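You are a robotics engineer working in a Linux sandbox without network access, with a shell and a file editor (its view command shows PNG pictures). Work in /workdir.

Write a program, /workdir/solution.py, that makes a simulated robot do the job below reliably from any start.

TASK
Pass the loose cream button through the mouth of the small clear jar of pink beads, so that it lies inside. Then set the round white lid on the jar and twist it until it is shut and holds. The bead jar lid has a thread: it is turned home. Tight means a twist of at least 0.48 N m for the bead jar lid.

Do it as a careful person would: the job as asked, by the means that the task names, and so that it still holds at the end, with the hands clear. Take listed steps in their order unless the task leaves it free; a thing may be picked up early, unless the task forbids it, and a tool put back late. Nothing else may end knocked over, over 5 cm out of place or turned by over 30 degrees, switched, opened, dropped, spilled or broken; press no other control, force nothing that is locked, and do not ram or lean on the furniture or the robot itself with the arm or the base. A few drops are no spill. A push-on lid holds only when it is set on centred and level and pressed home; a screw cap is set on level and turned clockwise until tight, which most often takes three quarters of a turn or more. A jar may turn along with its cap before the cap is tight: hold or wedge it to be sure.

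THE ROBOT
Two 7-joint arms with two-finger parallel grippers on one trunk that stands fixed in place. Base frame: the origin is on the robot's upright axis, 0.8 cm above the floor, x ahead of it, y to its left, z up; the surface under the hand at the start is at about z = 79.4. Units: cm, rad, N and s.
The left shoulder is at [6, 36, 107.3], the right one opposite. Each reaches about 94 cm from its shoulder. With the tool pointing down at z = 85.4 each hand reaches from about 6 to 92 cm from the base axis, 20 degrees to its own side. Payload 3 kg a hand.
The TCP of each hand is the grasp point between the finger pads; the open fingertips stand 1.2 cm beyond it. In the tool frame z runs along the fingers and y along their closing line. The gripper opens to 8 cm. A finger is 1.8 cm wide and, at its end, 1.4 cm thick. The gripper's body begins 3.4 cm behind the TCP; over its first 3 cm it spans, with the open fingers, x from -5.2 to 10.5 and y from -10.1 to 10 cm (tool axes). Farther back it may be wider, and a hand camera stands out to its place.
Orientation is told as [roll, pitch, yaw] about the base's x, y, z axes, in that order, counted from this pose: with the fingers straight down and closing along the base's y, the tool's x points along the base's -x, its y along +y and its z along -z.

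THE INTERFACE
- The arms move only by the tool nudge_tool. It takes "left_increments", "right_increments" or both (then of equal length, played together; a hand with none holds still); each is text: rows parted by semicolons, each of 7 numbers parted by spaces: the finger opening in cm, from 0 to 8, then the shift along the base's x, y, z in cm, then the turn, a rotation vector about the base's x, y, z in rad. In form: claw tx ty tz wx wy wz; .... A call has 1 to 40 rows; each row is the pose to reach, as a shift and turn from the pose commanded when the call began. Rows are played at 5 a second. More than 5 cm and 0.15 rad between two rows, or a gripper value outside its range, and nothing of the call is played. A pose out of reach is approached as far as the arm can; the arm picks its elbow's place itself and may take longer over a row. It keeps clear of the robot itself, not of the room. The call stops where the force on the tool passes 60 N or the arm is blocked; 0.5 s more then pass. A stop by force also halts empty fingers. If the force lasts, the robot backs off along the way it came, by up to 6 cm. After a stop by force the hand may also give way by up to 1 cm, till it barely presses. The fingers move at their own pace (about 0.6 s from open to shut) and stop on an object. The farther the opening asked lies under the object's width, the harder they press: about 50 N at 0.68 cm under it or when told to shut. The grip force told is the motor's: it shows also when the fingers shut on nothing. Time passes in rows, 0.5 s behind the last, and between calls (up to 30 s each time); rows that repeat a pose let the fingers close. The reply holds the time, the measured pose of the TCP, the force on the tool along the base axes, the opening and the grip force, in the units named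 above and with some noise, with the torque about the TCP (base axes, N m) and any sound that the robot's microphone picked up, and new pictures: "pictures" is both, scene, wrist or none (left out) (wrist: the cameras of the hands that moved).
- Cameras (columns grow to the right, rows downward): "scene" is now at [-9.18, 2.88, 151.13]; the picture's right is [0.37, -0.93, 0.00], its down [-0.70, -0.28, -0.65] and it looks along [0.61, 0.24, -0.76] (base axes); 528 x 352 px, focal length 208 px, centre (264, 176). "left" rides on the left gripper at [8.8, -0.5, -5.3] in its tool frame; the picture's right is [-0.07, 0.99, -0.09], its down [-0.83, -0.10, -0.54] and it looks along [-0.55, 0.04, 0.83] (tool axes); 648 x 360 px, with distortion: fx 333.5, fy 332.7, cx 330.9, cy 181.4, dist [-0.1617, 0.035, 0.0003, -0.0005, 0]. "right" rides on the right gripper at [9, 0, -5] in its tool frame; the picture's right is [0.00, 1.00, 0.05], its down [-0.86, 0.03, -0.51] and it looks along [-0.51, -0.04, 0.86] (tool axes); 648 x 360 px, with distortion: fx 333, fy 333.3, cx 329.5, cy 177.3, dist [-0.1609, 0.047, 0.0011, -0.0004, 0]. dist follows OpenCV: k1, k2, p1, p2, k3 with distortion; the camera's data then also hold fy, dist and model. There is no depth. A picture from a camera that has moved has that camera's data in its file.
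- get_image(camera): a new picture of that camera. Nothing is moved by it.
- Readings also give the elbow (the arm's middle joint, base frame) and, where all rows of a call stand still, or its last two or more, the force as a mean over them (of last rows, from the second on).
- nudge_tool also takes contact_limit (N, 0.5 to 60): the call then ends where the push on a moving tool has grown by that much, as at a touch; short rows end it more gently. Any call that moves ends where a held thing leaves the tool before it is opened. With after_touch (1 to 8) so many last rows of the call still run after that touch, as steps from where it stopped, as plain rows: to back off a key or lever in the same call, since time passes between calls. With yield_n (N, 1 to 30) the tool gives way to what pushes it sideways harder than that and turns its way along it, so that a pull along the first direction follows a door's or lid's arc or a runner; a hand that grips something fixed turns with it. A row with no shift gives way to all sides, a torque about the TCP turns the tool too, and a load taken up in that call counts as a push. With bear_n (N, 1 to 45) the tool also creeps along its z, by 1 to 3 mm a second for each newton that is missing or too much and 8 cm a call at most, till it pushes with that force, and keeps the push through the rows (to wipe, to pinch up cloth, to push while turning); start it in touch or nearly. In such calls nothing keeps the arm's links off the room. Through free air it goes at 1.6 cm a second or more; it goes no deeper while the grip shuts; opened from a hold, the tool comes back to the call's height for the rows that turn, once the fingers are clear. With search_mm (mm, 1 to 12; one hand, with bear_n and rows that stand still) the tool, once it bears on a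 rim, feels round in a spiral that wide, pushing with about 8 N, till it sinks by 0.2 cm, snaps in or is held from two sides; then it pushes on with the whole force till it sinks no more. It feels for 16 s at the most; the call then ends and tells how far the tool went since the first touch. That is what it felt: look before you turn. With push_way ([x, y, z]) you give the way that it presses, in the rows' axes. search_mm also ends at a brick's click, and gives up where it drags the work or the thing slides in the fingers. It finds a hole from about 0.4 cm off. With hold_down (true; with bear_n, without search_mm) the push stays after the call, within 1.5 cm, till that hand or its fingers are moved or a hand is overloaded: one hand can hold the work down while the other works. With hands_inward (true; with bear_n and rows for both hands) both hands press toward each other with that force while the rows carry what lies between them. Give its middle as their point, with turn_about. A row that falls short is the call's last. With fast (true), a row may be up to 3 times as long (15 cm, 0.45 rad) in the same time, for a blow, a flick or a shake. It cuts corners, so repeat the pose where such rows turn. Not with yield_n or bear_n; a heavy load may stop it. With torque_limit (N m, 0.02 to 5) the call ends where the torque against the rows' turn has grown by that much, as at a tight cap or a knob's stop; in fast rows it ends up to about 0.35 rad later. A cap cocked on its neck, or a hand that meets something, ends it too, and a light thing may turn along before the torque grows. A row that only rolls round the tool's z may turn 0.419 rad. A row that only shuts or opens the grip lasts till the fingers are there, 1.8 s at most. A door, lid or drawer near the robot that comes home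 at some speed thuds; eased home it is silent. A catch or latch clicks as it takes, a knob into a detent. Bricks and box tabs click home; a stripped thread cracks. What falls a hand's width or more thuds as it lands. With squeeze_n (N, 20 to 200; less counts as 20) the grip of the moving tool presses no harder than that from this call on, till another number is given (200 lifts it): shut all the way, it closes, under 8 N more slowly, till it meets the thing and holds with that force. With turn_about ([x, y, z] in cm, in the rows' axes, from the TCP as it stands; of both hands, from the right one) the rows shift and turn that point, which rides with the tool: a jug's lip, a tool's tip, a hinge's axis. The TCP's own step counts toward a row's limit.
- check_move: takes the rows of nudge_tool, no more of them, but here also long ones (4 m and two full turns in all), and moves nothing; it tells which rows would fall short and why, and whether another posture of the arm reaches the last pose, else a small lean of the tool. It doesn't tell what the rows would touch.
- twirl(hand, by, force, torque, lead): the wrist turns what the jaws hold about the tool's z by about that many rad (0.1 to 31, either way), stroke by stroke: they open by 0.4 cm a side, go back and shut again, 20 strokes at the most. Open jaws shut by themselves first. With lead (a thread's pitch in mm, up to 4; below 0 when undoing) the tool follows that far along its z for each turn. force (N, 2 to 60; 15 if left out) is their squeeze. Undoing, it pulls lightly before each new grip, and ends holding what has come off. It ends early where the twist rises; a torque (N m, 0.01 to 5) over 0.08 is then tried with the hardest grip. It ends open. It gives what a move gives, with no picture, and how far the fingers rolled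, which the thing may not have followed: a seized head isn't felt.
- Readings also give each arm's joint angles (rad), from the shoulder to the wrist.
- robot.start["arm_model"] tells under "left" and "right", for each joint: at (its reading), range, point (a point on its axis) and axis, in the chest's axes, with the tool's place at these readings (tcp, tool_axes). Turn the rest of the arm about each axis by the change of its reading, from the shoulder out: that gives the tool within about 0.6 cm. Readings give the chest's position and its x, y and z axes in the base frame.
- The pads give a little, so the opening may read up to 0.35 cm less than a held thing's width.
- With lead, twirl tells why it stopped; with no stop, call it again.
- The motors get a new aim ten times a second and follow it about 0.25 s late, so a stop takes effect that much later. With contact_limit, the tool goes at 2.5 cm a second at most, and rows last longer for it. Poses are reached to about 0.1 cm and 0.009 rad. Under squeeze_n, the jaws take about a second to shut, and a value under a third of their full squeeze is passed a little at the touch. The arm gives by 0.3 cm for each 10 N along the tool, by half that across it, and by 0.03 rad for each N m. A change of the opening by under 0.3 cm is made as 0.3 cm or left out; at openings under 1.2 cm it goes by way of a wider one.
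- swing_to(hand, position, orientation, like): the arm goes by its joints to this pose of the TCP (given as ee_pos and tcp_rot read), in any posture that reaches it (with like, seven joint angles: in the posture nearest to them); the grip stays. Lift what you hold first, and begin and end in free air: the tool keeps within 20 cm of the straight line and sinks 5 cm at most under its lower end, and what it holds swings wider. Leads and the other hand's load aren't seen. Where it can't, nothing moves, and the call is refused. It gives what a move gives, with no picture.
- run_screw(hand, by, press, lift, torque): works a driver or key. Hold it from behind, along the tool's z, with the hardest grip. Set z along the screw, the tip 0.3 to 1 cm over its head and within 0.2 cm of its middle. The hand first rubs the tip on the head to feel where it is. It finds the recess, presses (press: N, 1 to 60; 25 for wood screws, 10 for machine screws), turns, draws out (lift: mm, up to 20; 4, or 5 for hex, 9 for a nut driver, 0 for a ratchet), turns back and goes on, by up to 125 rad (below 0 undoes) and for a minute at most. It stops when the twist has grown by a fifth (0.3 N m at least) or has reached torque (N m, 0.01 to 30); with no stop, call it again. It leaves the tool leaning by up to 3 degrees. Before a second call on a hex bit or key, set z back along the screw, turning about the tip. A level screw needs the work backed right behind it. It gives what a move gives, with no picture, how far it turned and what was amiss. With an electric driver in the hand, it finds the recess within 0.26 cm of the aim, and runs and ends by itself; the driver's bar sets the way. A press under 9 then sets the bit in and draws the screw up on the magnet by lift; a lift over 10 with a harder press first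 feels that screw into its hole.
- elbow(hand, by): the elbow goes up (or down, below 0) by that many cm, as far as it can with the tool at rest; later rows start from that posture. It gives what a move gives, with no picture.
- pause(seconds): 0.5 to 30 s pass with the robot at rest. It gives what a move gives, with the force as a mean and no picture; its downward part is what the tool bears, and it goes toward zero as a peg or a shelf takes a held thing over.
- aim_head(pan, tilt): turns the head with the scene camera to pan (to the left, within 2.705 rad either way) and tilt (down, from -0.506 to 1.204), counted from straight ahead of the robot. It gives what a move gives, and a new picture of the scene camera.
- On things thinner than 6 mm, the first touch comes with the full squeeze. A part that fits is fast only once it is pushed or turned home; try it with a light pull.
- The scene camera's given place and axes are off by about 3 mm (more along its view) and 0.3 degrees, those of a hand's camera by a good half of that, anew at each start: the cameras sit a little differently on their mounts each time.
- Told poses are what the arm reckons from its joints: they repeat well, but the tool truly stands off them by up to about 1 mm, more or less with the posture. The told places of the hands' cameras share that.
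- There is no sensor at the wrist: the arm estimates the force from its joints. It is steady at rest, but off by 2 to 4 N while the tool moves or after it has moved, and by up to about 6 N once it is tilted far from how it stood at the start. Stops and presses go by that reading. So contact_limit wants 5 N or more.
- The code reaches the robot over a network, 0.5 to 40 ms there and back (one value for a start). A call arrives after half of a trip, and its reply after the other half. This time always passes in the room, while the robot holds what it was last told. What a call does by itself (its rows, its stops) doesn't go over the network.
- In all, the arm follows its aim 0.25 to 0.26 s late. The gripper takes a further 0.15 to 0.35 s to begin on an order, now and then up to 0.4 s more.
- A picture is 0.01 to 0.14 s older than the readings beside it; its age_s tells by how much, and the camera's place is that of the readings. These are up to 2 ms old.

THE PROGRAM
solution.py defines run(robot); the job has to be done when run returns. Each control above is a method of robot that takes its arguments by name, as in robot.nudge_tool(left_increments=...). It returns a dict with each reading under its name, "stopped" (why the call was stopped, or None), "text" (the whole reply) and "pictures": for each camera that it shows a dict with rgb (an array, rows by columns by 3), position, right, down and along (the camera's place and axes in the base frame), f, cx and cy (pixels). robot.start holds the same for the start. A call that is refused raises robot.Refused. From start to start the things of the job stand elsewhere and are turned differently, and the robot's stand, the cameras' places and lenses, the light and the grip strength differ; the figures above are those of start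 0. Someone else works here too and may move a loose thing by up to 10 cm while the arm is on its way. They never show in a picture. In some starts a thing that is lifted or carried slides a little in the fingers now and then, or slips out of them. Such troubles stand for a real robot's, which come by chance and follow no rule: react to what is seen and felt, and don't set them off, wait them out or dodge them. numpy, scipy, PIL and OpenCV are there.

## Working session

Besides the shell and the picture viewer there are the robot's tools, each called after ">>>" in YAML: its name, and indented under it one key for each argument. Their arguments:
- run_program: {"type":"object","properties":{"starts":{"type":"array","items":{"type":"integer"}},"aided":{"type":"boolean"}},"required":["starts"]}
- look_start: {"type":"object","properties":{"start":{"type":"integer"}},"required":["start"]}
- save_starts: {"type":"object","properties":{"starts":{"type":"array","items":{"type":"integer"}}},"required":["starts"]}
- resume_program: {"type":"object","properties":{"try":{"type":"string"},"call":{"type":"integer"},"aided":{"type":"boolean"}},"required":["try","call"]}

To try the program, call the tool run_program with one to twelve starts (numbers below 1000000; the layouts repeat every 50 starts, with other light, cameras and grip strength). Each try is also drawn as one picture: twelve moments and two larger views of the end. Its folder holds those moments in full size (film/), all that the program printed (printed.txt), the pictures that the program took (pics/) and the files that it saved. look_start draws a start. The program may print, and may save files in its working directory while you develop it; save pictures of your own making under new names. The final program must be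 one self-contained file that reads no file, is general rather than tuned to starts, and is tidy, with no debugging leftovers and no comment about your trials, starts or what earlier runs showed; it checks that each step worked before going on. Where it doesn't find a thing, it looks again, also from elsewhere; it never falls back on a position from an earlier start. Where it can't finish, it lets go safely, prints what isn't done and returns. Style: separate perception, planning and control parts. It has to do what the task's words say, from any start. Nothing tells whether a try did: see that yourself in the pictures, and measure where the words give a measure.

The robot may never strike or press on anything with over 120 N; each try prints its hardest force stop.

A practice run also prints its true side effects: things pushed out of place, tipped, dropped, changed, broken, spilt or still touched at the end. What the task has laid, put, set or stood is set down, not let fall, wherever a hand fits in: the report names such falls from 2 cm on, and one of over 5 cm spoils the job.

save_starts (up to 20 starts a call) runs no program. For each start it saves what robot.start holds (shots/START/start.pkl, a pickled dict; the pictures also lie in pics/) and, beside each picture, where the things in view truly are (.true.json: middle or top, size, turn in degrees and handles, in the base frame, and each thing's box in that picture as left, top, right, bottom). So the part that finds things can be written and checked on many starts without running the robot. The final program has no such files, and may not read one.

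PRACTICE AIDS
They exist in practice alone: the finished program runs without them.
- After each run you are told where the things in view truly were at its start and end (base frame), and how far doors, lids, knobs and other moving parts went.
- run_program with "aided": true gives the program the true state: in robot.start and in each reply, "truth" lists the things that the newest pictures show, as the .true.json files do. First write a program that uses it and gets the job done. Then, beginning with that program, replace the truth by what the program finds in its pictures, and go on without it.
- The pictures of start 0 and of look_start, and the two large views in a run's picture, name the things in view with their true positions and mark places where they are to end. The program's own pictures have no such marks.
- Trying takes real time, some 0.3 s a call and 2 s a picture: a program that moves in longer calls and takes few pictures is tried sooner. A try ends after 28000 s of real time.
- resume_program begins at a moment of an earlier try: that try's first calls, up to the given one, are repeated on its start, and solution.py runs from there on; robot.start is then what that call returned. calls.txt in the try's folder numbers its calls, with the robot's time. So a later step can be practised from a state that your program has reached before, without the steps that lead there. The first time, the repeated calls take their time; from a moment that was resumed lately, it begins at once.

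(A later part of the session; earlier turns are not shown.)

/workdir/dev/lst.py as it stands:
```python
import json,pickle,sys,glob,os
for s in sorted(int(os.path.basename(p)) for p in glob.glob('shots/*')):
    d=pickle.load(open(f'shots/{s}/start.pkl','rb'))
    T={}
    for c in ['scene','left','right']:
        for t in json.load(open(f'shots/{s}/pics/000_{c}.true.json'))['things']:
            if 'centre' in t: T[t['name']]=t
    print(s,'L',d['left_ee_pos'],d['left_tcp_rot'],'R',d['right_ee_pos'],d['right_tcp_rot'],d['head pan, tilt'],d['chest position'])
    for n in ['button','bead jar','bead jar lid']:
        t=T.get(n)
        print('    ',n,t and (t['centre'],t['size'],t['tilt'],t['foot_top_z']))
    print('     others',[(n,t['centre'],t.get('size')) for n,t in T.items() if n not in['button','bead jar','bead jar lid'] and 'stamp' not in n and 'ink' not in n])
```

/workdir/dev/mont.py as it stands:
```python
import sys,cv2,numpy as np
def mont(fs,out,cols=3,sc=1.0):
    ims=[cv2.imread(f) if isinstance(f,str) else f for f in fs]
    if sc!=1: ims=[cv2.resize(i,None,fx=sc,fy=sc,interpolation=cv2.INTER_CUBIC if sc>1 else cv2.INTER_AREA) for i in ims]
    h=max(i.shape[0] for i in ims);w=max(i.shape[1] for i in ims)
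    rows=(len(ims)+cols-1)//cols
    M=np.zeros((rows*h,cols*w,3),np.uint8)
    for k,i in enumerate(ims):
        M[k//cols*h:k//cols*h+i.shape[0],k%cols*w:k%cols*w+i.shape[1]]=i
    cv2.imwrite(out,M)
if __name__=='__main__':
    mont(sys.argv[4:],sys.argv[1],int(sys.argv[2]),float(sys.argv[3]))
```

View /workdir/view/a.png

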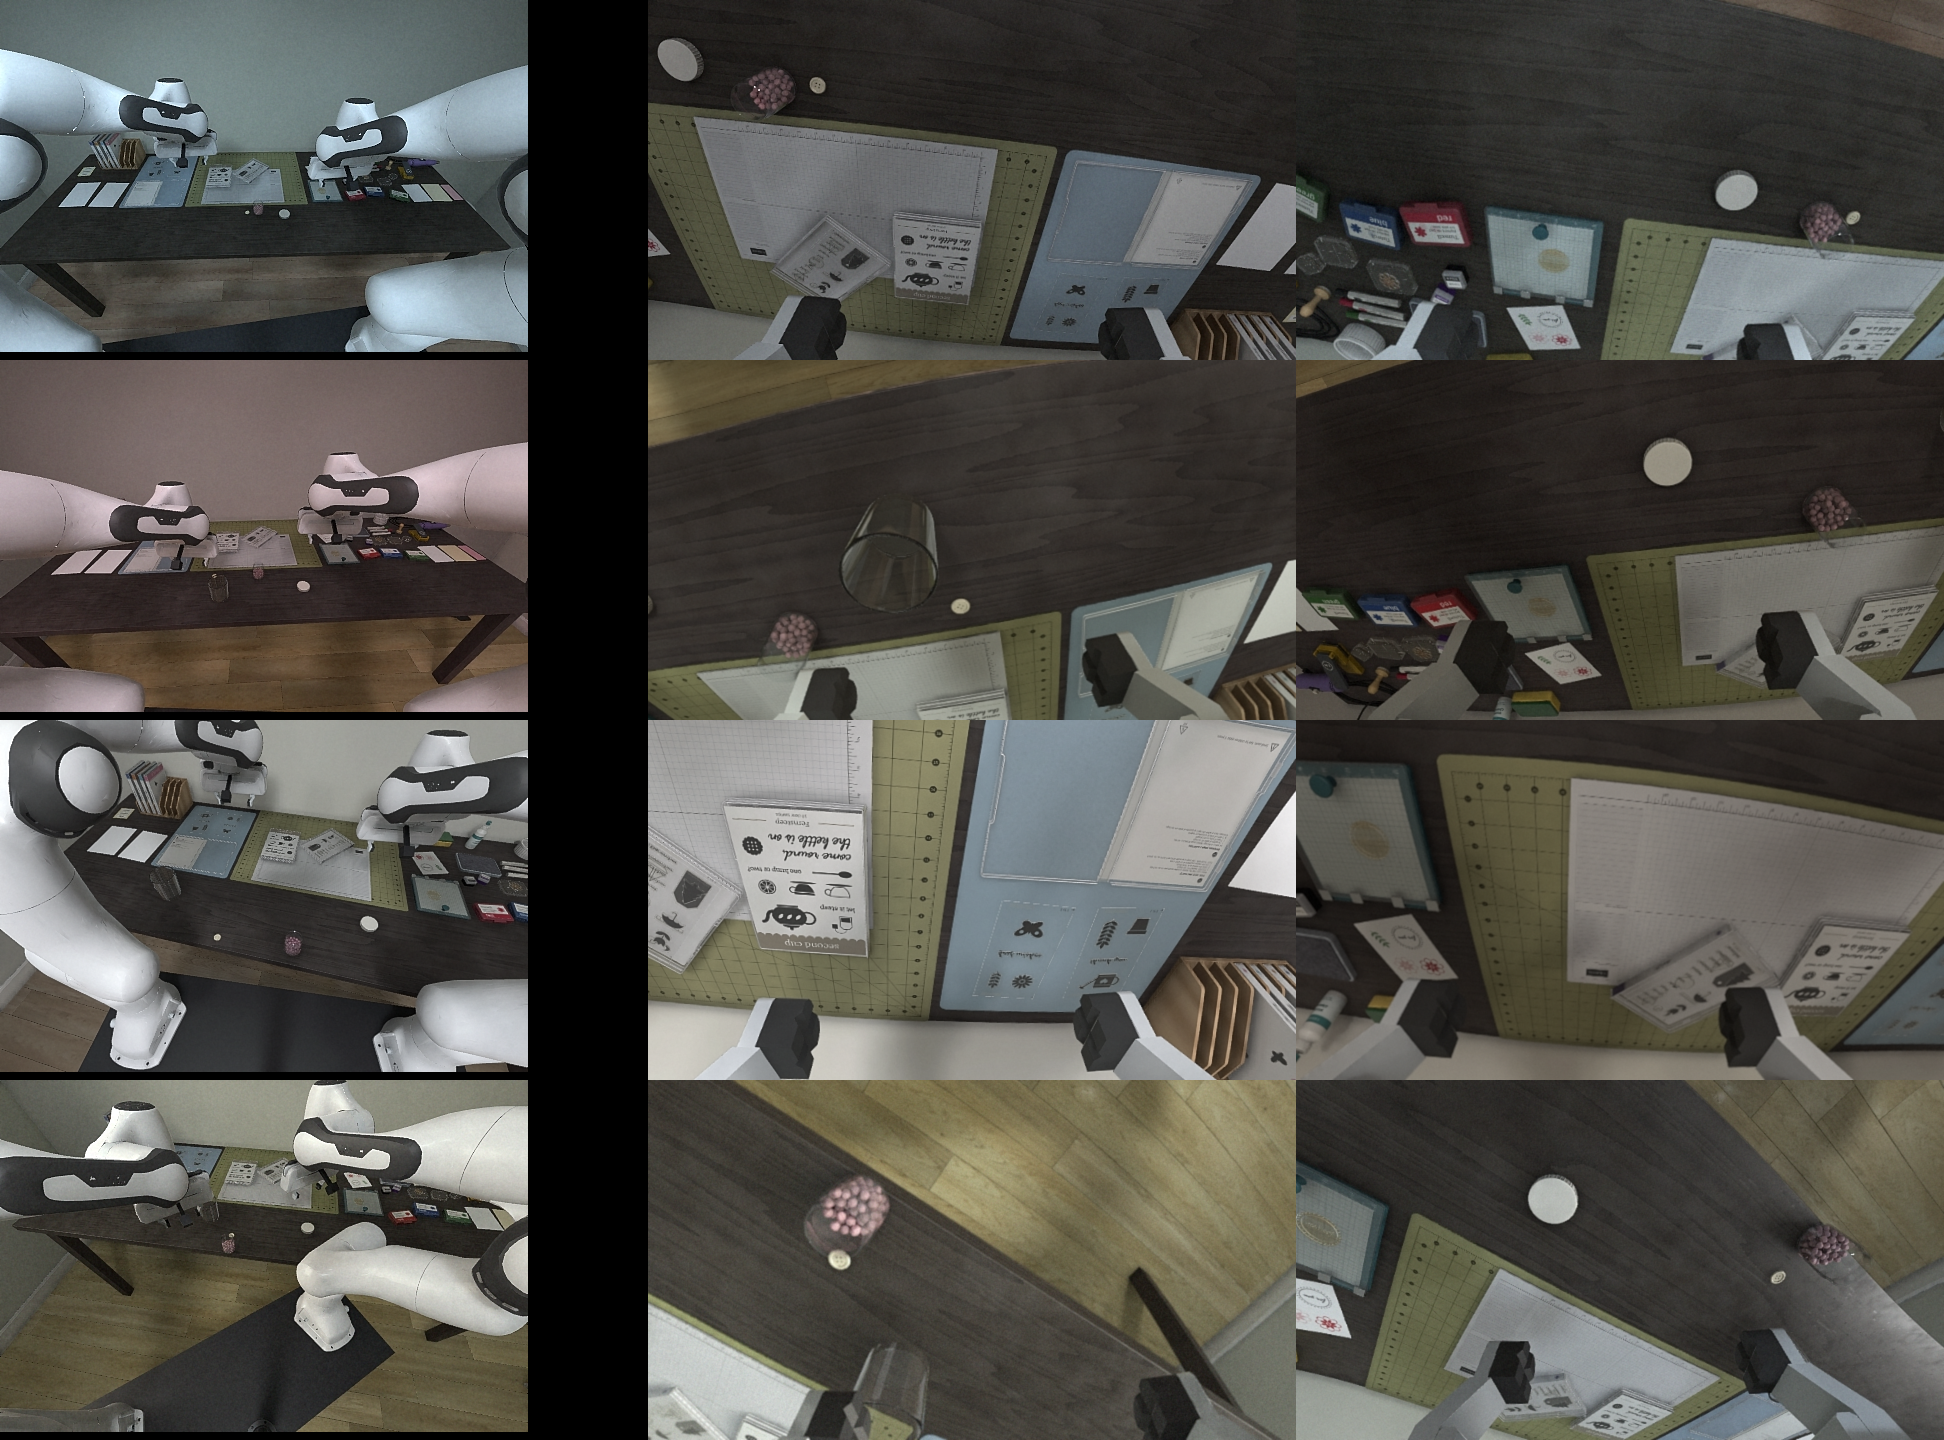

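View /workdir/view/b.png

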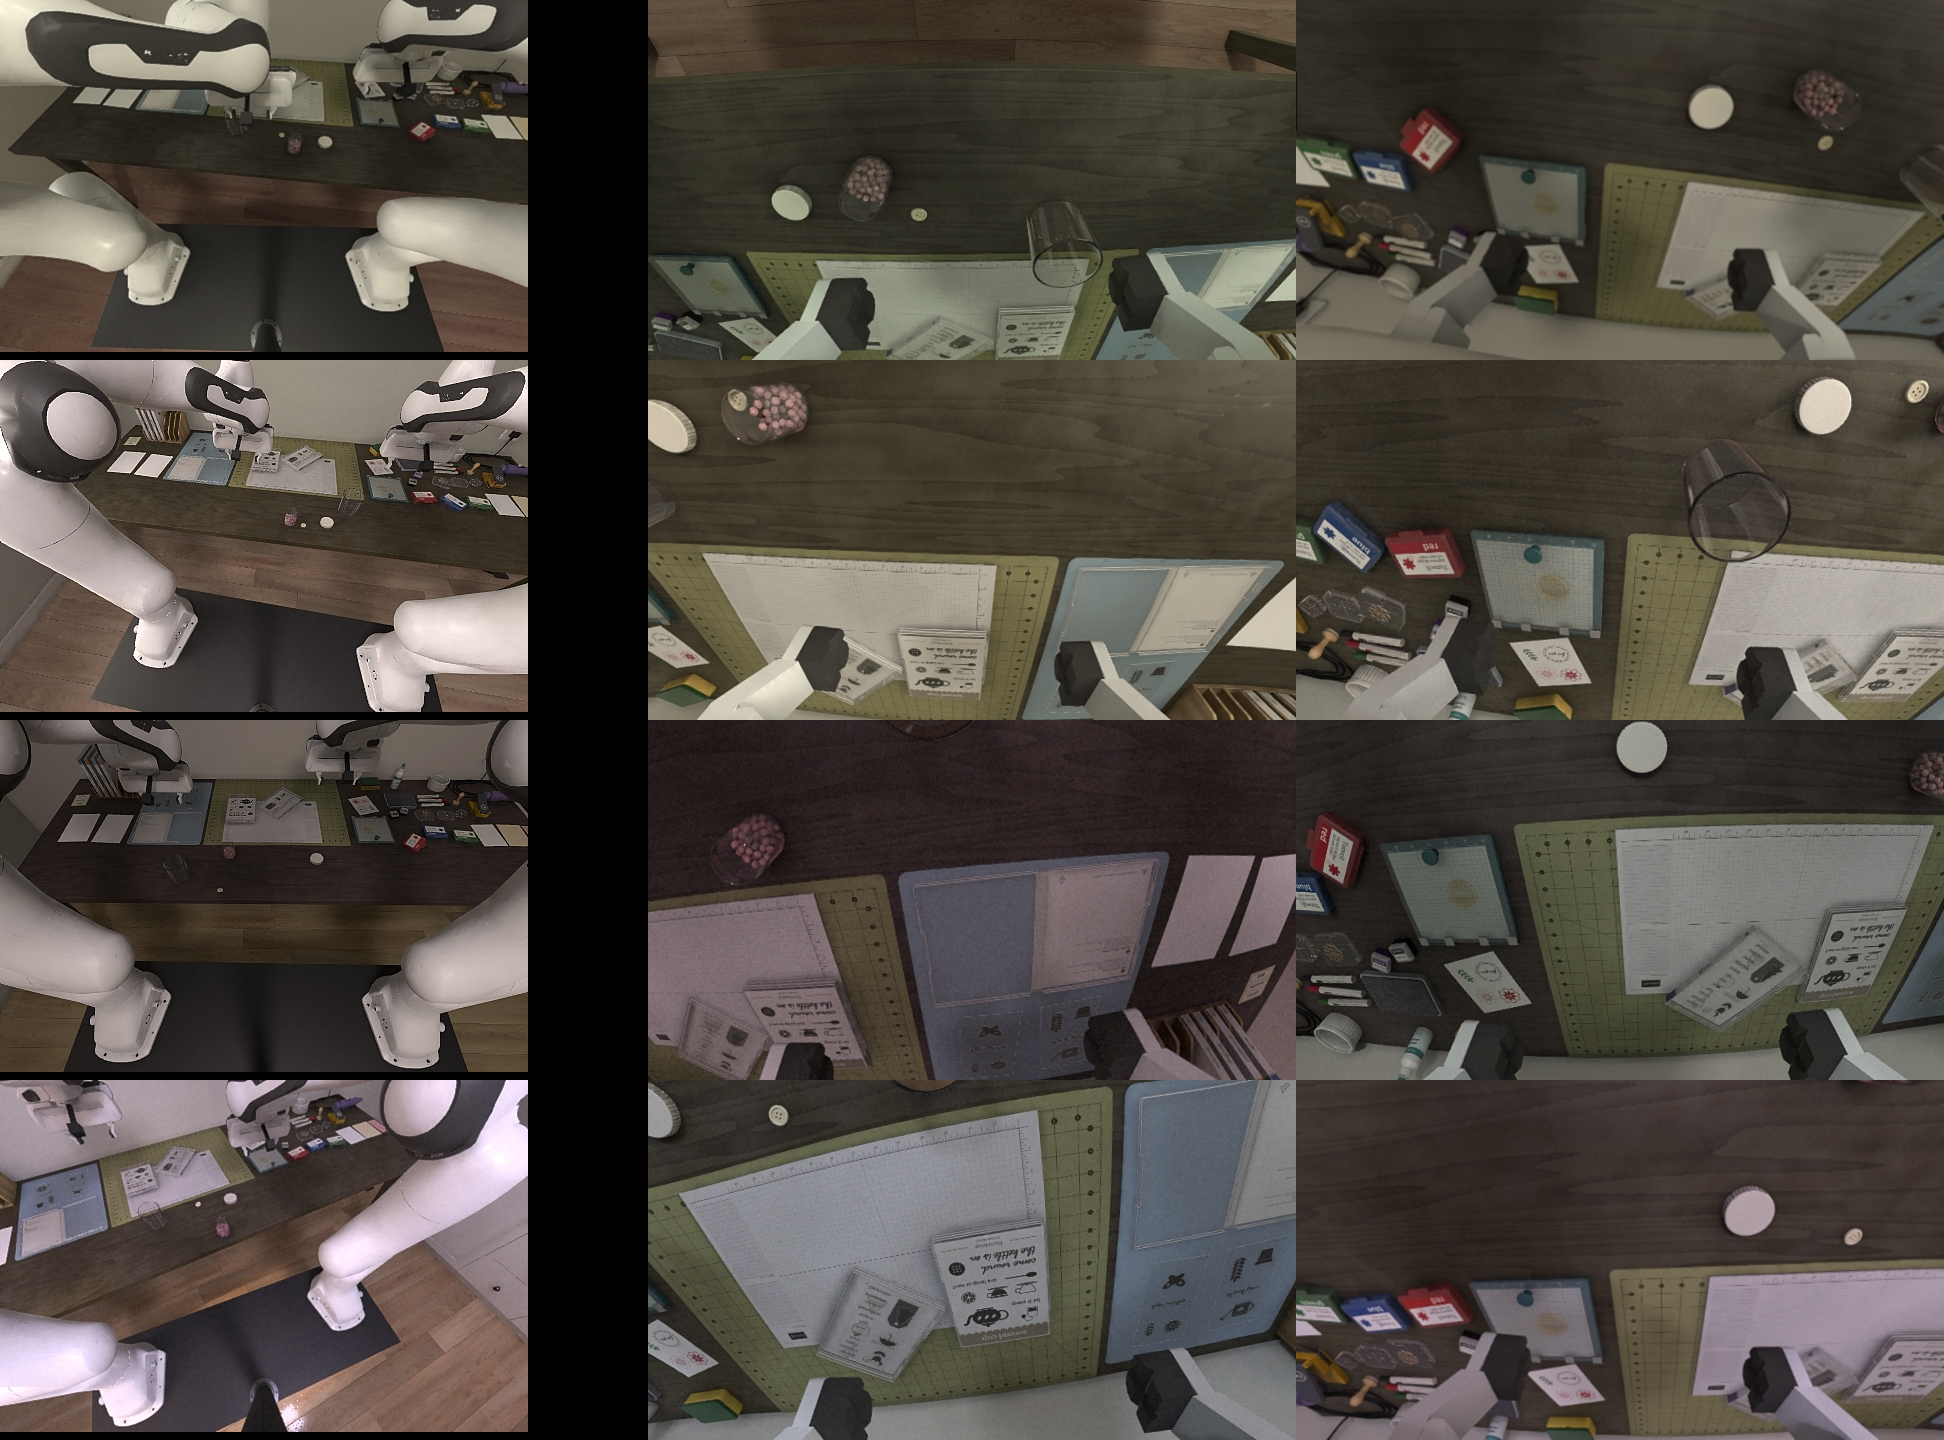

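>>> save_starts:
  starts: [20,21,22,23,24,25,26,27,28,29,30,31,32,33,34,35]

```text
shots/20: start.pkl, pics/000_scene.true.json, pics/000_right.true.json, pics/000_left.true.json
shots/21: start.pkl, pics/000_scene.true.json, pics/000_right.true.json, pics/000_left.true.json
shots/22: start.pkl, pics/000_scene.true.json, pics/000_right.true.json, pics/000_left.true.json
shots/23: start.pkl, pics/000_scene.true.json, pics/000_right.true.json, pics/000_left.true.json
shots/24: start.pkl, pics/000_scene.true.json, pics/000_right.true.json, pics/000_left.true.json
shots/25: start.pkl, pics/000_scene.true.json, pics/000_right.true.json, pics/000_left.true.json
shots/26: start.pkl, pics/000_scene.true.json, pics/000_right.true.json, pics/000_left.true.json
shots/27: start.pkl, pics/000_scene.true.json, pics/000_right.true.json, pics/000_left.true.json
shots/28: start.pkl, pics/000_scene.true.json, pics/000_right.true.json, pics/000_left.true.json
shots/29: start.pkl, pics/000_scene.true.json, pics/000_right.true.json, pics/000_left.true.json
shots/30: start.pkl, pics/000_scene.true.json, pics/000_right.true.json, pics/000_left.true.json
shots/31: start.pkl, pics/000_scene.true.json, pics/000_right.true.json, pics/000_left.true.json
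shots/32: start.pkl, pics/000_scene.true.json, pics/000_right.true.json, pics/000_left.true.json
shots/33: start.pkl, pics/000_scene.true.json, pics/000_right.true.json, pics/000_left.true.json
shots/34: start.pkl, pics/000_scene.true.json, pics/000_right.true.json, pics/000_left.true.json
shots/35: start.pkl, pics/000_scene.true.json, pics/000_right.true.json, pics/000_left.true.json
```

```bash
cd /workdir; python dev/lst.py | tail -80 | cut -c1-170; python dev/mont.py view/a.png 4 1 $(for s in 9 10 11 12 13 14 15 16 17 18 19 20 21 22 23 24; do echo shots/$s/pics/000_scene.png; done)
```

```text
20 L [47.37, 22.53, 95.3] [0.0, -0.002, -0.002] R [65.05, -16.65, 101.59] [0.0, 0.0, 0.0] [0.024, 0.672] [0.01, 0.0, 107.3]
     button ([67.8, 9.9, 69.3], [2.0, 2.0, 0.3], 0, [69.1, 69.4])
     bead jar ([60.3, 15.6, 72.1], [4.8, 4.8, 6.1], 0, [69.1, 75.2])
     bead jar lid ([65.2, -10.7, 69.6], [4.8, 4.8, 1.1], 0, [69.1, 70.2])
     others []
21 L [49.66, 29.05, 116.34] [0.0, 0.0, 0.0] R [61.32, -19.09, 117.74] [0.0, 0.0, 0.0] [0.216, 0.909] [-0.0, -0.0, 107.31]
     button ([45.7, 31.3, 82.6], [2.4, 2.3, 0.4], 0, [82.4, 82.8])
     bead jar ([50.6, -1.3, 86.0], [5.6, 5.6, 7.1], 0, [82.4, 89.5])
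     bead jar lid ([58.5, -5.1, 83.1], [5.7, 5.7, 1.3], 0, [82.4, 83.7])
     others [('tumbler', [56.3, 43.0, 87.4], [9.3, 9.0, 9.9])]
22 L [59.52, 35.97, 113.27] [0.0, 0.0, 0.0] R [52.17, -11.34, 116.18] [-0.001, 0.002, 0.002] [0.143, 0.777] [-0.01, -0.01, 107.3]
     button ([54.5, 5.0, 81.3], [2.4, 2.3, 0.4], 0, [81.1, 81.5])
     bead jar ([54.0, 16.4, 84.6], [5.6, 5.5, 7.1], 0, [81.1, 88.2])
     bead jar lid ([47.8, -16.3, 81.7], [5.6, 5.6, 1.3], 0, [81.1, 82.4])
     others [('tumbler', [55.9, 39.4, 86.1], [8.6, 8.4, 10.0])]
23 L [51.23, 18.57, 100.46] [0.0, -0.002, 0.0] R [53.9, -18.12, 94.48] [0.002, 0.0, 0.003] [-0.312, 1.052] [0.01, -0.01, 107.28]
     button ([64.6, 12.4, 70.1], [2.0, 2.0, 0.3], 0, [69.9, 70.2])
     bead jar ([58.2, -1.3, 72.9], [4.8, 4.8, 6.1], 0, [69.9, 76.0])
     bead jar lid ([60.3, -15.0, 70.4], [4.8, 4.8, 1.1], 0, [69.9, 71.0])
     others []
24 L [65.27, 21.8, 96.59] [0.0, 0.0, 0.0] R [51.1, -19.99, 101.87] [0.0, 0.0, 0.002] [-0.288, 0.822] [0.02, 0.02, 107.31]
     button ([59.9, 16.1, 72.8], [2.1, 2.1, 0.3], 0, [72.6, 73.0])
     bead jar ([51.5, -11.0, 75.8], [5.0, 5.0, 6.4], 0, [72.6, 79.0])
     bead jar lid ([66.4, -10.3, 73.2], [5.1, 5.1, 1.2], 0, [72.6, 73.8])
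     others [('grid paper pad', [85.0, 9.8, 73.0], [41.7, 26.9, 0.4]), ('craft mat', [93.9, 8.8, 72.7], [61.3, 46.8, 0.2])]
25 L [64.73, 26.5, 102.35] [0.0, 0.0, 0.0] R [53.22, -27.84, 104.06] [0.0, 0.0, 0.0] [0.293, 0.846] [0.02, 0.01, 107.31]
     button None
     bead jar ([52.7, 1.6, 74.2], [4.9, 4.8, 6.2], 0, [71.1, 77.3])
     bead jar lid ([48.6, -15.4, 71.7], [4.9, 4.9, 1.1], 0, [71.1, 72.3])
     others [('desk mat', [88.6, 37.6, 71.2], [29.9, 42.1, 0.2])]
26 L [60.81, 32.2, 97.82] [0.0, 0.0, 0.0] R [65.98, -20.05, 104.59] [0.0, 0.0, 0.0] [0.106, 0.951] [-0.0, 0.02, 107.31]
     button ([59.3, 21.9, 71.0], [2.1, 2.0, 0.3], 0, [70.8, 71.1])
     bead jar ([52.2, 14.1, 73.9], [4.8, 4.8, 6.2], 0, [70.8, 76.9])
     bead jar lid ([61.4, -10.5, 71.3], [4.9, 4.9, 1.1], 0, [70.8, 71.9])
     others [('desk mat', [89.8, 47.2, 70.9], [29.8, 42.0, 0.2])]
27 L [33.45, 3.14, 113.95] [0.0, 0.0, 0.0] R [52.76, -41.05, 111.18] [0.0, 0.0, 0.0] [0.082, 0.878] [0.01, -0.0, 107.29]
     button ([60.7, -18.9, 79.8], [2.3, 2.3, 0.4], 0, [79.6, 80.0])
     bead jar ([53.5, -5.6, 83.1], [5.5, 5.5, 7.0], 0, [79.6, 86.6])
     bead jar lid ([57.8, -29.2, 80.2], [5.6, 5.6, 1.3], 0, [79.6, 80.8])
     others [('tumbler', [60.9, 12.8, 84.6], [8.1, 7.9, 10.0])]
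28 L [48.23, 31.37, 105.37] [0.0, 0.0, 0.0] R [65.86, -13.34, 110.65] [0.0, 0.0, 0.002] [0.284, 0.827] [0.02, -0.02, 107.32]
     button ([36.2, 9.8, 78.0], [2.3, 2.2, 0.4], 0, [77.8, 78.2])
     bead jar ([41.4, 20.3, 81.2], [5.3, 5.3, 6.8], 0, [77.8, 84.6])
     bead jar lid ([55.9, -18.0, 78.4], [5.4, 5.4, 1.2], 0, [77.8, 79.1])
     others [('grid paper pad', [76.3, 3.8, 78.2], [44.4, 28.6, 0.4]), ('craft mat', [85.7, 2.6, 77.9], [65.3, 49.9, 0.2])]
29 L [60.23, 22.55, 114.45] [0.0, 0.0, 0.0] R [64.68, -26.62, 105.02] [0.0, 0.0, 0.0] [-0.213, 0.819] [0.01, 0.01, 107.31]
     button ([63.9, 13.1, 80.5], [2.4, 2.3, 0.4], 0, [80.3, 80.7])
     bead jar ([52.6, 11.8, 83.8], [5.6, 5.5, 7.1], 0, [80.3, 87.4])
     bead jar lid ([62.3, -29.6, 80.9], [5.6, 5.6, 1.3], 0, [80.3, 81.6])
     others [('tumbler', [58.5, 28.0, 85.1], [8.9, 8.7, 9.6]), ('grid paper pad', [88.0, -8.5, 80.7], [46.2, 29.8, 0.4]), ('craft mat', [97.4, -11.5, 80.4], [67.9, 51.9, 
30 L [52.5, 38.22, 117.7] [0.0, 0.0, 0.002] R [63.88, -13.89, 110.85] [0.0, 0.0, 0.0] [0.112, 0.71] [0.0, 0.0, 107.28]
     button ([56.9, 16.9, 82.6], [2.4, 2.3, 0.4], 0, [82.4, 82.8])
     bead jar ([64.6, 26.5, 86.0], [5.6, 5.6, 7.1], 0, [82.4, 89.5])
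     bead jar lid ([55.8, -10.7, 83.1], [5.6, 5.6, 1.3], 0, [82.4, 83.7])
     others [('tumbler', [51.5, 36.5, 87.7], [8.4, 8.2, 10.7]), ('grid paper pad', [88.4, 6.3, 82.8], [46.5, 30.0, 0.4])]
31 L [58.98, 30.64, 110.16] [0.002, 0.0, 0.0] R [51.6, -9.72, 110.35] [0.0, 0.0, 0.0] [0.166, 0.927] [0.01, 0.01, 107.32]
     button ([51.7, 26.4, 80.7], [2.3, 2.2, 0.4], 0, [80.5, 80.9])
     bead jar ([48.9, 12.8, 83.9], [5.4, 5.4, 6.9], 0, [80.5, 87.4])
     bead jar lid ([53.5, -20.1, 81.1], [5.5, 5.5, 1.3], 0, [80.5, 81.7])
     others [('grid paper pad', [81.6, -2.1, 80.9], [45.2, 29.2, 0.4])]
32 L [54.17, 30.66, 102.58] [0.0, 0.0, 0.0] R [54.28, -18.97, 96.19] [0.0, 0.0, 0.0] [0.126, 0.698] [0.01, -0.0, 107.3]
     button ([59.9, 25.3, 70.7], [2.1, 2.0, 0.3], 0, [70.5, 70.8])
     bead jar ([53.4, 6.2, 73.6], [4.9, 4.9, 6.2], 0, [70.5, 76.7])
     bead jar lid ([53.1, -8.4, 71.0], [4.9, 4.9, 1.1], 0, [70.5, 71.6])
     others [('grid paper pad', [80.7, 6.9, 70.9], [40.6, 26.2, 0.4])]
33 L [60.67, 31.44, 110.25] [0.0, 0.0, 0.0] R [52.23, -10.38, 117.65] [0.0, 0.0, 0.0] [-0.042, 0.876] [0.01, 0.01, 107.31]
     button None
     bead jar ([59.8, 17.1, 86.2], [5.6, 5.6, 7.1], 0, [82.6, 89.7])
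     bead jar lid ([52.7, -22.0, 83.3], [5.6, 5.6, 1.3], 0, [82.6, 83.9])
     others [('tumbler', [55.6, 35.6, 88.0], [8.2, 8.0, 10.7]), ('desk mat', [91.5, 47.0, 82.7], [34.5, 48.5, 0.2]), ('grid paper pad', [79.1, -2.8, 83.0], [46.5, 30.0, 0
34 L [65.43, 11.01, 111.02] [0.002, 0.0, 0.0] R [46.7, -23.9, 110.01] [0.0, 0.0, 0.001] [0.003, 0.742] [0.0, 0.02, 107.29]
     button ([52.6, 12.5, 80.7], [2.3, 2.3, 0.4], 0, [80.5, 80.9])
     bead jar ([43.7, -11.4, 84.0], [5.5, 5.5, 7.0], 0, [80.5, 87.5])
     bead jar lid ([56.2, -22.6, 81.2], [5.5, 5.5, 1.3], 0, [80.6, 81.8])
     others [('grid paper pad', [81.4, -2.8, 81.0], [45.6, 29.4, 0.4]), ('tumbler', [52.0, 31.9, 85.4], [9.0, 8.8, 9.6]), ('craft mat', [90.9, -5.4, 80.7], [67.0, 51.2, 0
35 L [48.73, 33.75, 98.75] [0.0, -0.002, 0.002] R [66.33, -16.36, 99.76] [0.0, 0.0, 0.0] [0.208, 0.66] [-0.01, 0.0, 107.28]
     button ([62.4, 28.1, 69.9], [2.0, 2.0, 0.3], 0, [69.7, 70.0])
     bead jar ([48.9, 8.4, 72.7], [4.8, 4.8, 6.1], 0, [69.7, 75.8])
     bead jar lid ([63.2, -4.9, 70.2], [4.9, 4.9, 1.1], 0, [69.7, 70.8])
     others [('tumbler', [55.6, 44.7, 74.2], [7.3, 7.1, 9.0]), ('grid paper pad', [81.3, 7.7, 70.1], [40.0, 25.8, 0.4]), ('craft mat', [89.9, 6.5, 69.8], [58.9, 45.0, 0.2
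```

View /workdir/view/a.png

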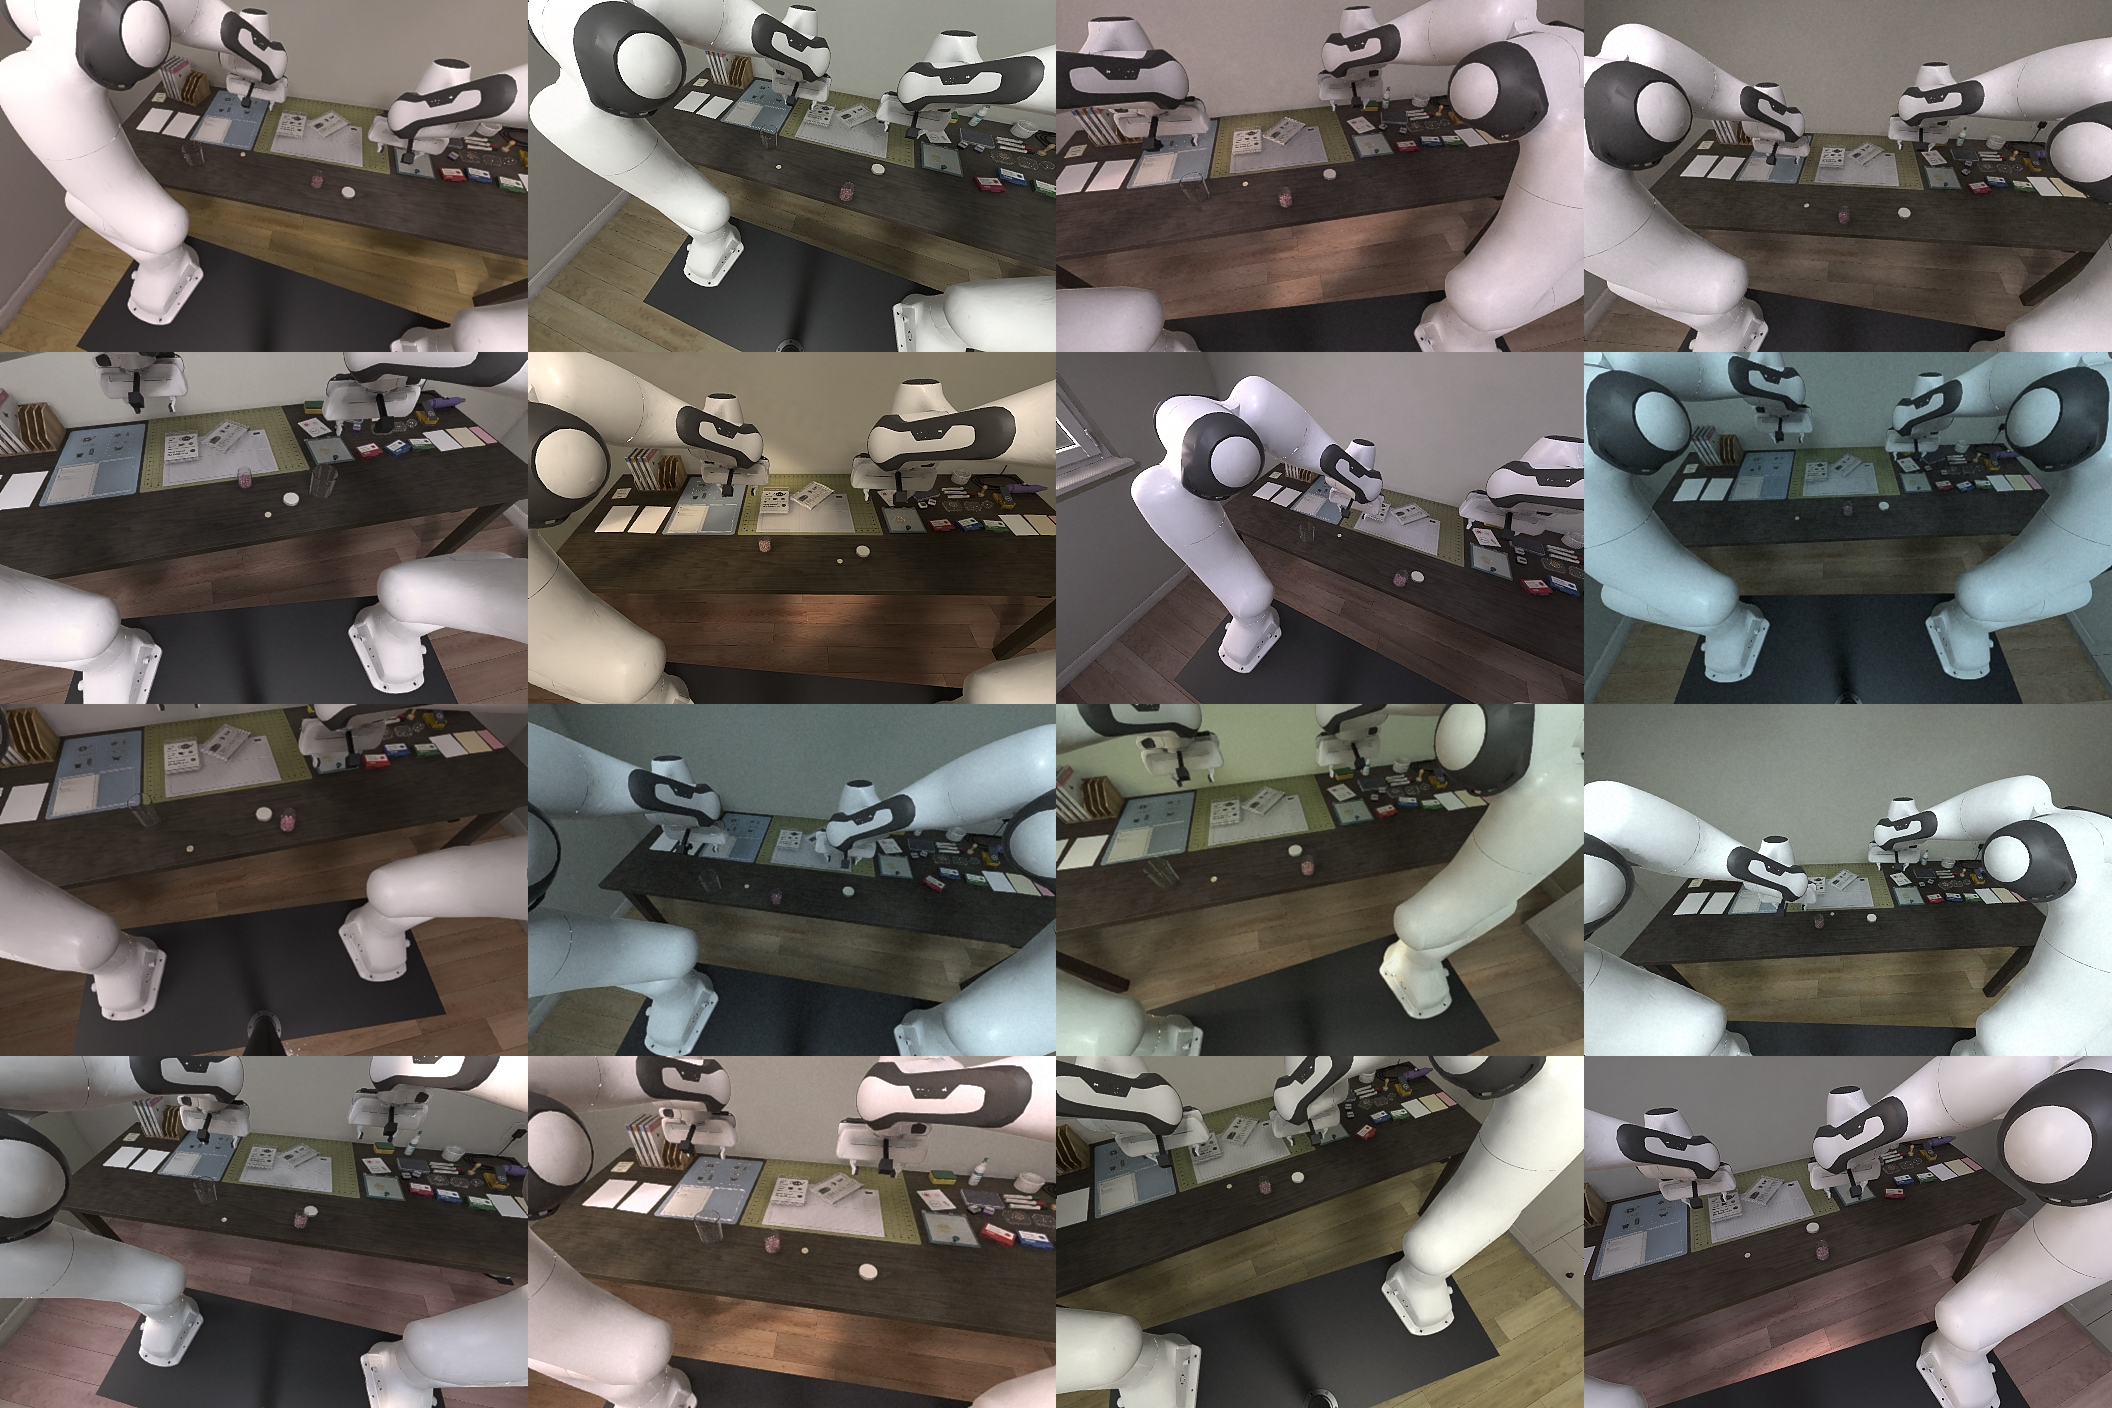

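```bash
cd /workdir; cat > dev/cams.py <<'E'
import pickle,numpy as np
from scipy.spatial.transform import Rotation as Ro
np.set_printoptions(precision=2,suppress=True,linewidth=200)
D=np.diag([-1.,1,-1])
for s in range(0,36,2):
    d=pickle.load(open(f'shots/{s}/start.pkl','rb'))
    o=f'{s} '
    for h in ['left','right']:
        p=d['pictures'][h];R=Ro.from_euler('xyz',d[h+'_tcp_rot']).as_matrix()@D
        o+=f"{R.T@(p['position']-d[h+'_ee_pos'])} {R.T@p['along']} f{p['f']} | "
    p=d['pictures']['scene'];print(o,p['position'],p['f'],p.get('dist'))
E
python dev/cams.py
cat > dev/base.py <<'E'
import numpy as np, cv2, pickle
from scipy.spatial.transform import Rotation as Ro
np.set_printoptions(precision=2,suppress=True,linewidth=200)
DOWN=np.diag([-1.,1,-1])
def rz(a): return Ro.from_rotvec([0,0,a]).as_matrix()
def ry(a): return Ro.from_rotvec([0,a,0]).as_matrix()
def att(yaw,lean=0.0):
    # lean>0 raises the camera side
    return rz(yaw)@ry(lean)@DOWN
class Bot:
    def __init__(s,robot):
        s.r=robot; s.last=robot.start; s.n=0
    def pose(s,h):
        return np.array(s.last[h+'_ee_pos']),Ro.from_euler('xyz',s.last[h+'_tcp_rot']).as_matrix()@DOWN
    def gap(s,h): return s.last[h+'_finger_gap']
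    def rows(s,h,p,R,gap,step=4.0,ang=0.13):
        p0,R0=s.pose(h)
        d=np.zeros(3) if p is None else np.array(p)-p0
        w=np.zeros(3) if R is None else Ro.from_matrix(R@R0.T).as_rotvec()
        n=int(max(1,np.ceil(np.linalg.norm(d)/step),np.ceil(np.linalg.norm(w)/ang)))
        return '; '.join(' '.join('%.4f'%v for v in [gap,*(d*k/n),*(w*k/n)]) for k in range(1,n+1))
    def go(s,h,p,R,gap,step=4.0,ang=0.13,**kw):
        s.last=s.r.nudge_tool(**{h+'_increments':s.rows(h,p,R,gap,step,ang)},**kw)
        s.say(h); return s.last
    def raw(s,h,rows,**kw):
        s.last=s.r.nudge_tool(**{h+'_increments':'; '.join(' '.join('%.4f'%v for v in r) for r in rows)},**kw)
        s.say(h); return s.last
    def swing(s,h,p,R,**kw):
        s.last=s.r.swing_to(hand=h,position=[float(v) for v in p],orientation=[float(v) for v in Ro.from_matrix(R@DOWN).as_euler('xyz')],**kw)
        s.say(h); return s.last
    def say(s,h):
        l=s.last
        print(l['clock'],h,l[h+'_ee_pos'],l[h+'_tcp_rot'],'F',l[h+'_contact_force'],'T',l[h+'_ft_torque'],'gap',l[h+'_finger_gap'],l[h+'_grasp_force'],'q',l[h+'_joint angles'],'STOP:',l['stopped'],[x for x in l['text'].split('\n') if not x.startswith(('left_','right_','clock','chest','head'))])
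    def pic(s,c,tag=None):
        r=s.r.get_image(camera=c); p=r['pictures'][c]
        return p
def truth(d):
    return {t['name']:t for t in d['truth'] if 'centre' in t} if isinstance(d['truth'],list) else {t['name']:t for t in d['truth']['things'] if 'centre' in t}
E
cat dev/base.py > solution.py; cat >> solution.py <<'E'
def run(robot):
    b=Bot(robot); print(type(robot.start['truth']), str(robot.start['truth'])[:300])
    T=truth(robot.start)
    J=np.array(T['bead jar']['centre']); L=np.array(T['bead jar lid']['centre']); B=np.array(T['button']['centre'])
    z0=T['bead jar']['foot_top_z'][0]
    b.go('right',[L[0],L[1],z0+6],att(0),8); b.pic('right')
    b.go('right',[L[0],L[1],z0+14],att(0),8)
    b.go('right',[J[0],J[1],z0+12],att(0),8); b.pic('right')
    b.go('right',[J[0]+5,J[1],z0+11],att(0,0.5),8); b.pic('right')
    b.go('right',[J[0],J[1]-18,z0+20],att(0,0),8)
    b.go('left',[B[0],B[1],z0+14],att(0),8); b.pic('left')
    b.go('left',[50,15,z0+25],att(0),8)
    for yaw in [np.pi/2,np.pi*0.75,-np.pi/2]:
        print(robot.check_move(left_increments=b.rows('left',None,att(yaw,0),8,100,100))['text'])
    b.go('left',None,att(np.pi/2),8)
    b.go('left',[J[0],J[1]+15,z0+22],att(np.pi/2,1.2),8); b.pic('left'); b.pic('scene')
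    b.go('right',None,att(np.pi/2,-0.5),8); b.pic('left'); b.pic('right')
    b.go('left',[J[0],J[1]+7,z0+8],att(np.pi/2,1.2),8); b.pic('left'); b.pic('right'); b.pic('scene')
E
```

```text
0 [ 8.72 -0.54 -5.17] [-0.55  0.04  0.84] f333.5 | [ 9.08  0.14 -5.03] [-0.51 -0.05  0.86] f333.0 |  [ -9.18   2.88 151.13] 208.4 None
2 [ 8.83  0.19 -5.36] [-0.52  0.06  0.85] f322.5 | [ 8.48  0.49 -5.07] [-0.6  -0.06  0.8 ] f327.7 |  [ -7.48   0.27 153.51] 205.2 None
4 [ 8.15  0.01 -4.93] [-0.5  -0.01  0.87] f348.8 | [ 8.6  -0.35 -5.46] [-0.58 -0.03  0.81] f280.6 |  [-10.15  -3.66 150.4 ] 211.9 None
6 [ 8.54  0.3  -5.21] [-0.53 -0.02  0.85] f290.7 | [ 8.91 -0.45 -5.42] [-0.55 -0.02  0.83] f344.4 |  [ -9.16   1.23 150.53] 212.1 None
8 [ 8.38 -0.21 -4.78] [-0.57 -0.01  0.82] f339.1 | [ 9.25 -0.4  -5.36] [-0.6  -0.03  0.8 ] f306.0 |  [-10.29  -2.4  149.65] 204.4 None
10 [ 9.22 -0.39 -5.08] [-0.56  0.07  0.83] f295.3 | [ 9.27  0.14 -5.32] [-0.5   0.04  0.86] f319.4 |  [ -9.46   2.49 150.57] 201.1 None
12 [ 8.92 -0.15 -5.38] [-0.63  0.01  0.78] f337.6 | [ 8.94  0.25 -4.91] [-0.49  0.03  0.87] f341.0 |  [ -8.13   1.26 152.14] 225.5 None
14 [ 8.98 -0.23 -4.84] [-0.53  0.03  0.85] f335.1 | [ 9.01  0.52 -5.1 ] [-0.5   0.01  0.87] f320.2 |  [ -8.19   0.69 151.89] 265.8 None
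16 [ 9.14  0.26 -4.93] [-0.57  0.01  0.82] f284.6 | [ 8.56  0.35 -5.4 ] [-0.58 -0.03  0.81] f293.1 |  [ -9.08  -0.11 150.51] 204.3 None
18 [ 9.23 -0.23 -5.25] [-0.55 -0.04  0.84] f278.1 | [ 8.72 -0.16 -5.08] [-0.57  0.01  0.82] f354.1 |  [ -8.65   1.21 151.23] 221.2 None
20 [ 9.19 -0.53 -5.27] [-0.52  0.01  0.85] f298.7 | [ 8.58 -0.19 -5.13] [-0.52  0.    0.86] f348.0 |  [ -7.81   0.2  152.65] 209.6 None
22 [ 8.41  0.39 -4.68] [-0.63  0.05  0.77] f340.1 | [ 9.44  0.26 -5.39] [-0.54 -0.05  0.84] f299.3 |  [ -8.31   1.17 151.79] 267.8 None
24 [ 8.74 -0.47 -5.27] [-0.56  0.03  0.83] f312.7 | [ 8.58  0.05 -4.82] [-0.6  -0.03  0.8 ] f277.5 |  [ -8.77  -2.26 151.41] 261.9 None
26 [ 8.78  0.27 -5.08] [-0.53  0.    0.85] f340.6 | [ 8.95  0.15 -4.94] [-0.62 -0.05  0.78] f367.0 |  [ -9.19   0.77 150.42] 249.9 None
28 [ 8.69  0.32 -4.85] [-0.5  -0.04  0.86] f333.4 | [ 8.35 -0.27 -4.95] [-0.53 -0.06  0.85] f351.3 |  [ -8.78   2.22 151.36] 197.7 None
30 [ 8.36 -0.15 -4.75] [-0.6  -0.02  0.8 ] f327.3 | [ 8.83  0.25 -5.29] [-0.51 -0.05  0.86] f295.6 |  [ -7.99   0.94 152.34] 225.7 None
32 [ 8.82  0.34 -4.92] [-0.5  -0.02  0.87] f273.1 | [ 8.82 -0.29 -4.99] [-0.56  0.06  0.82] f331.5 |  [ -7.96   1.06 152.43] 272.0 None
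34 [ 8.42  0.22 -5.24] [-0.56  0.    0.83] f304.4 | [ 8.79 -0.12 -4.98] [-0.55 -0.05  0.84] f308.3 |  [ -8.07   0.02 152.06] 272.5 None
```

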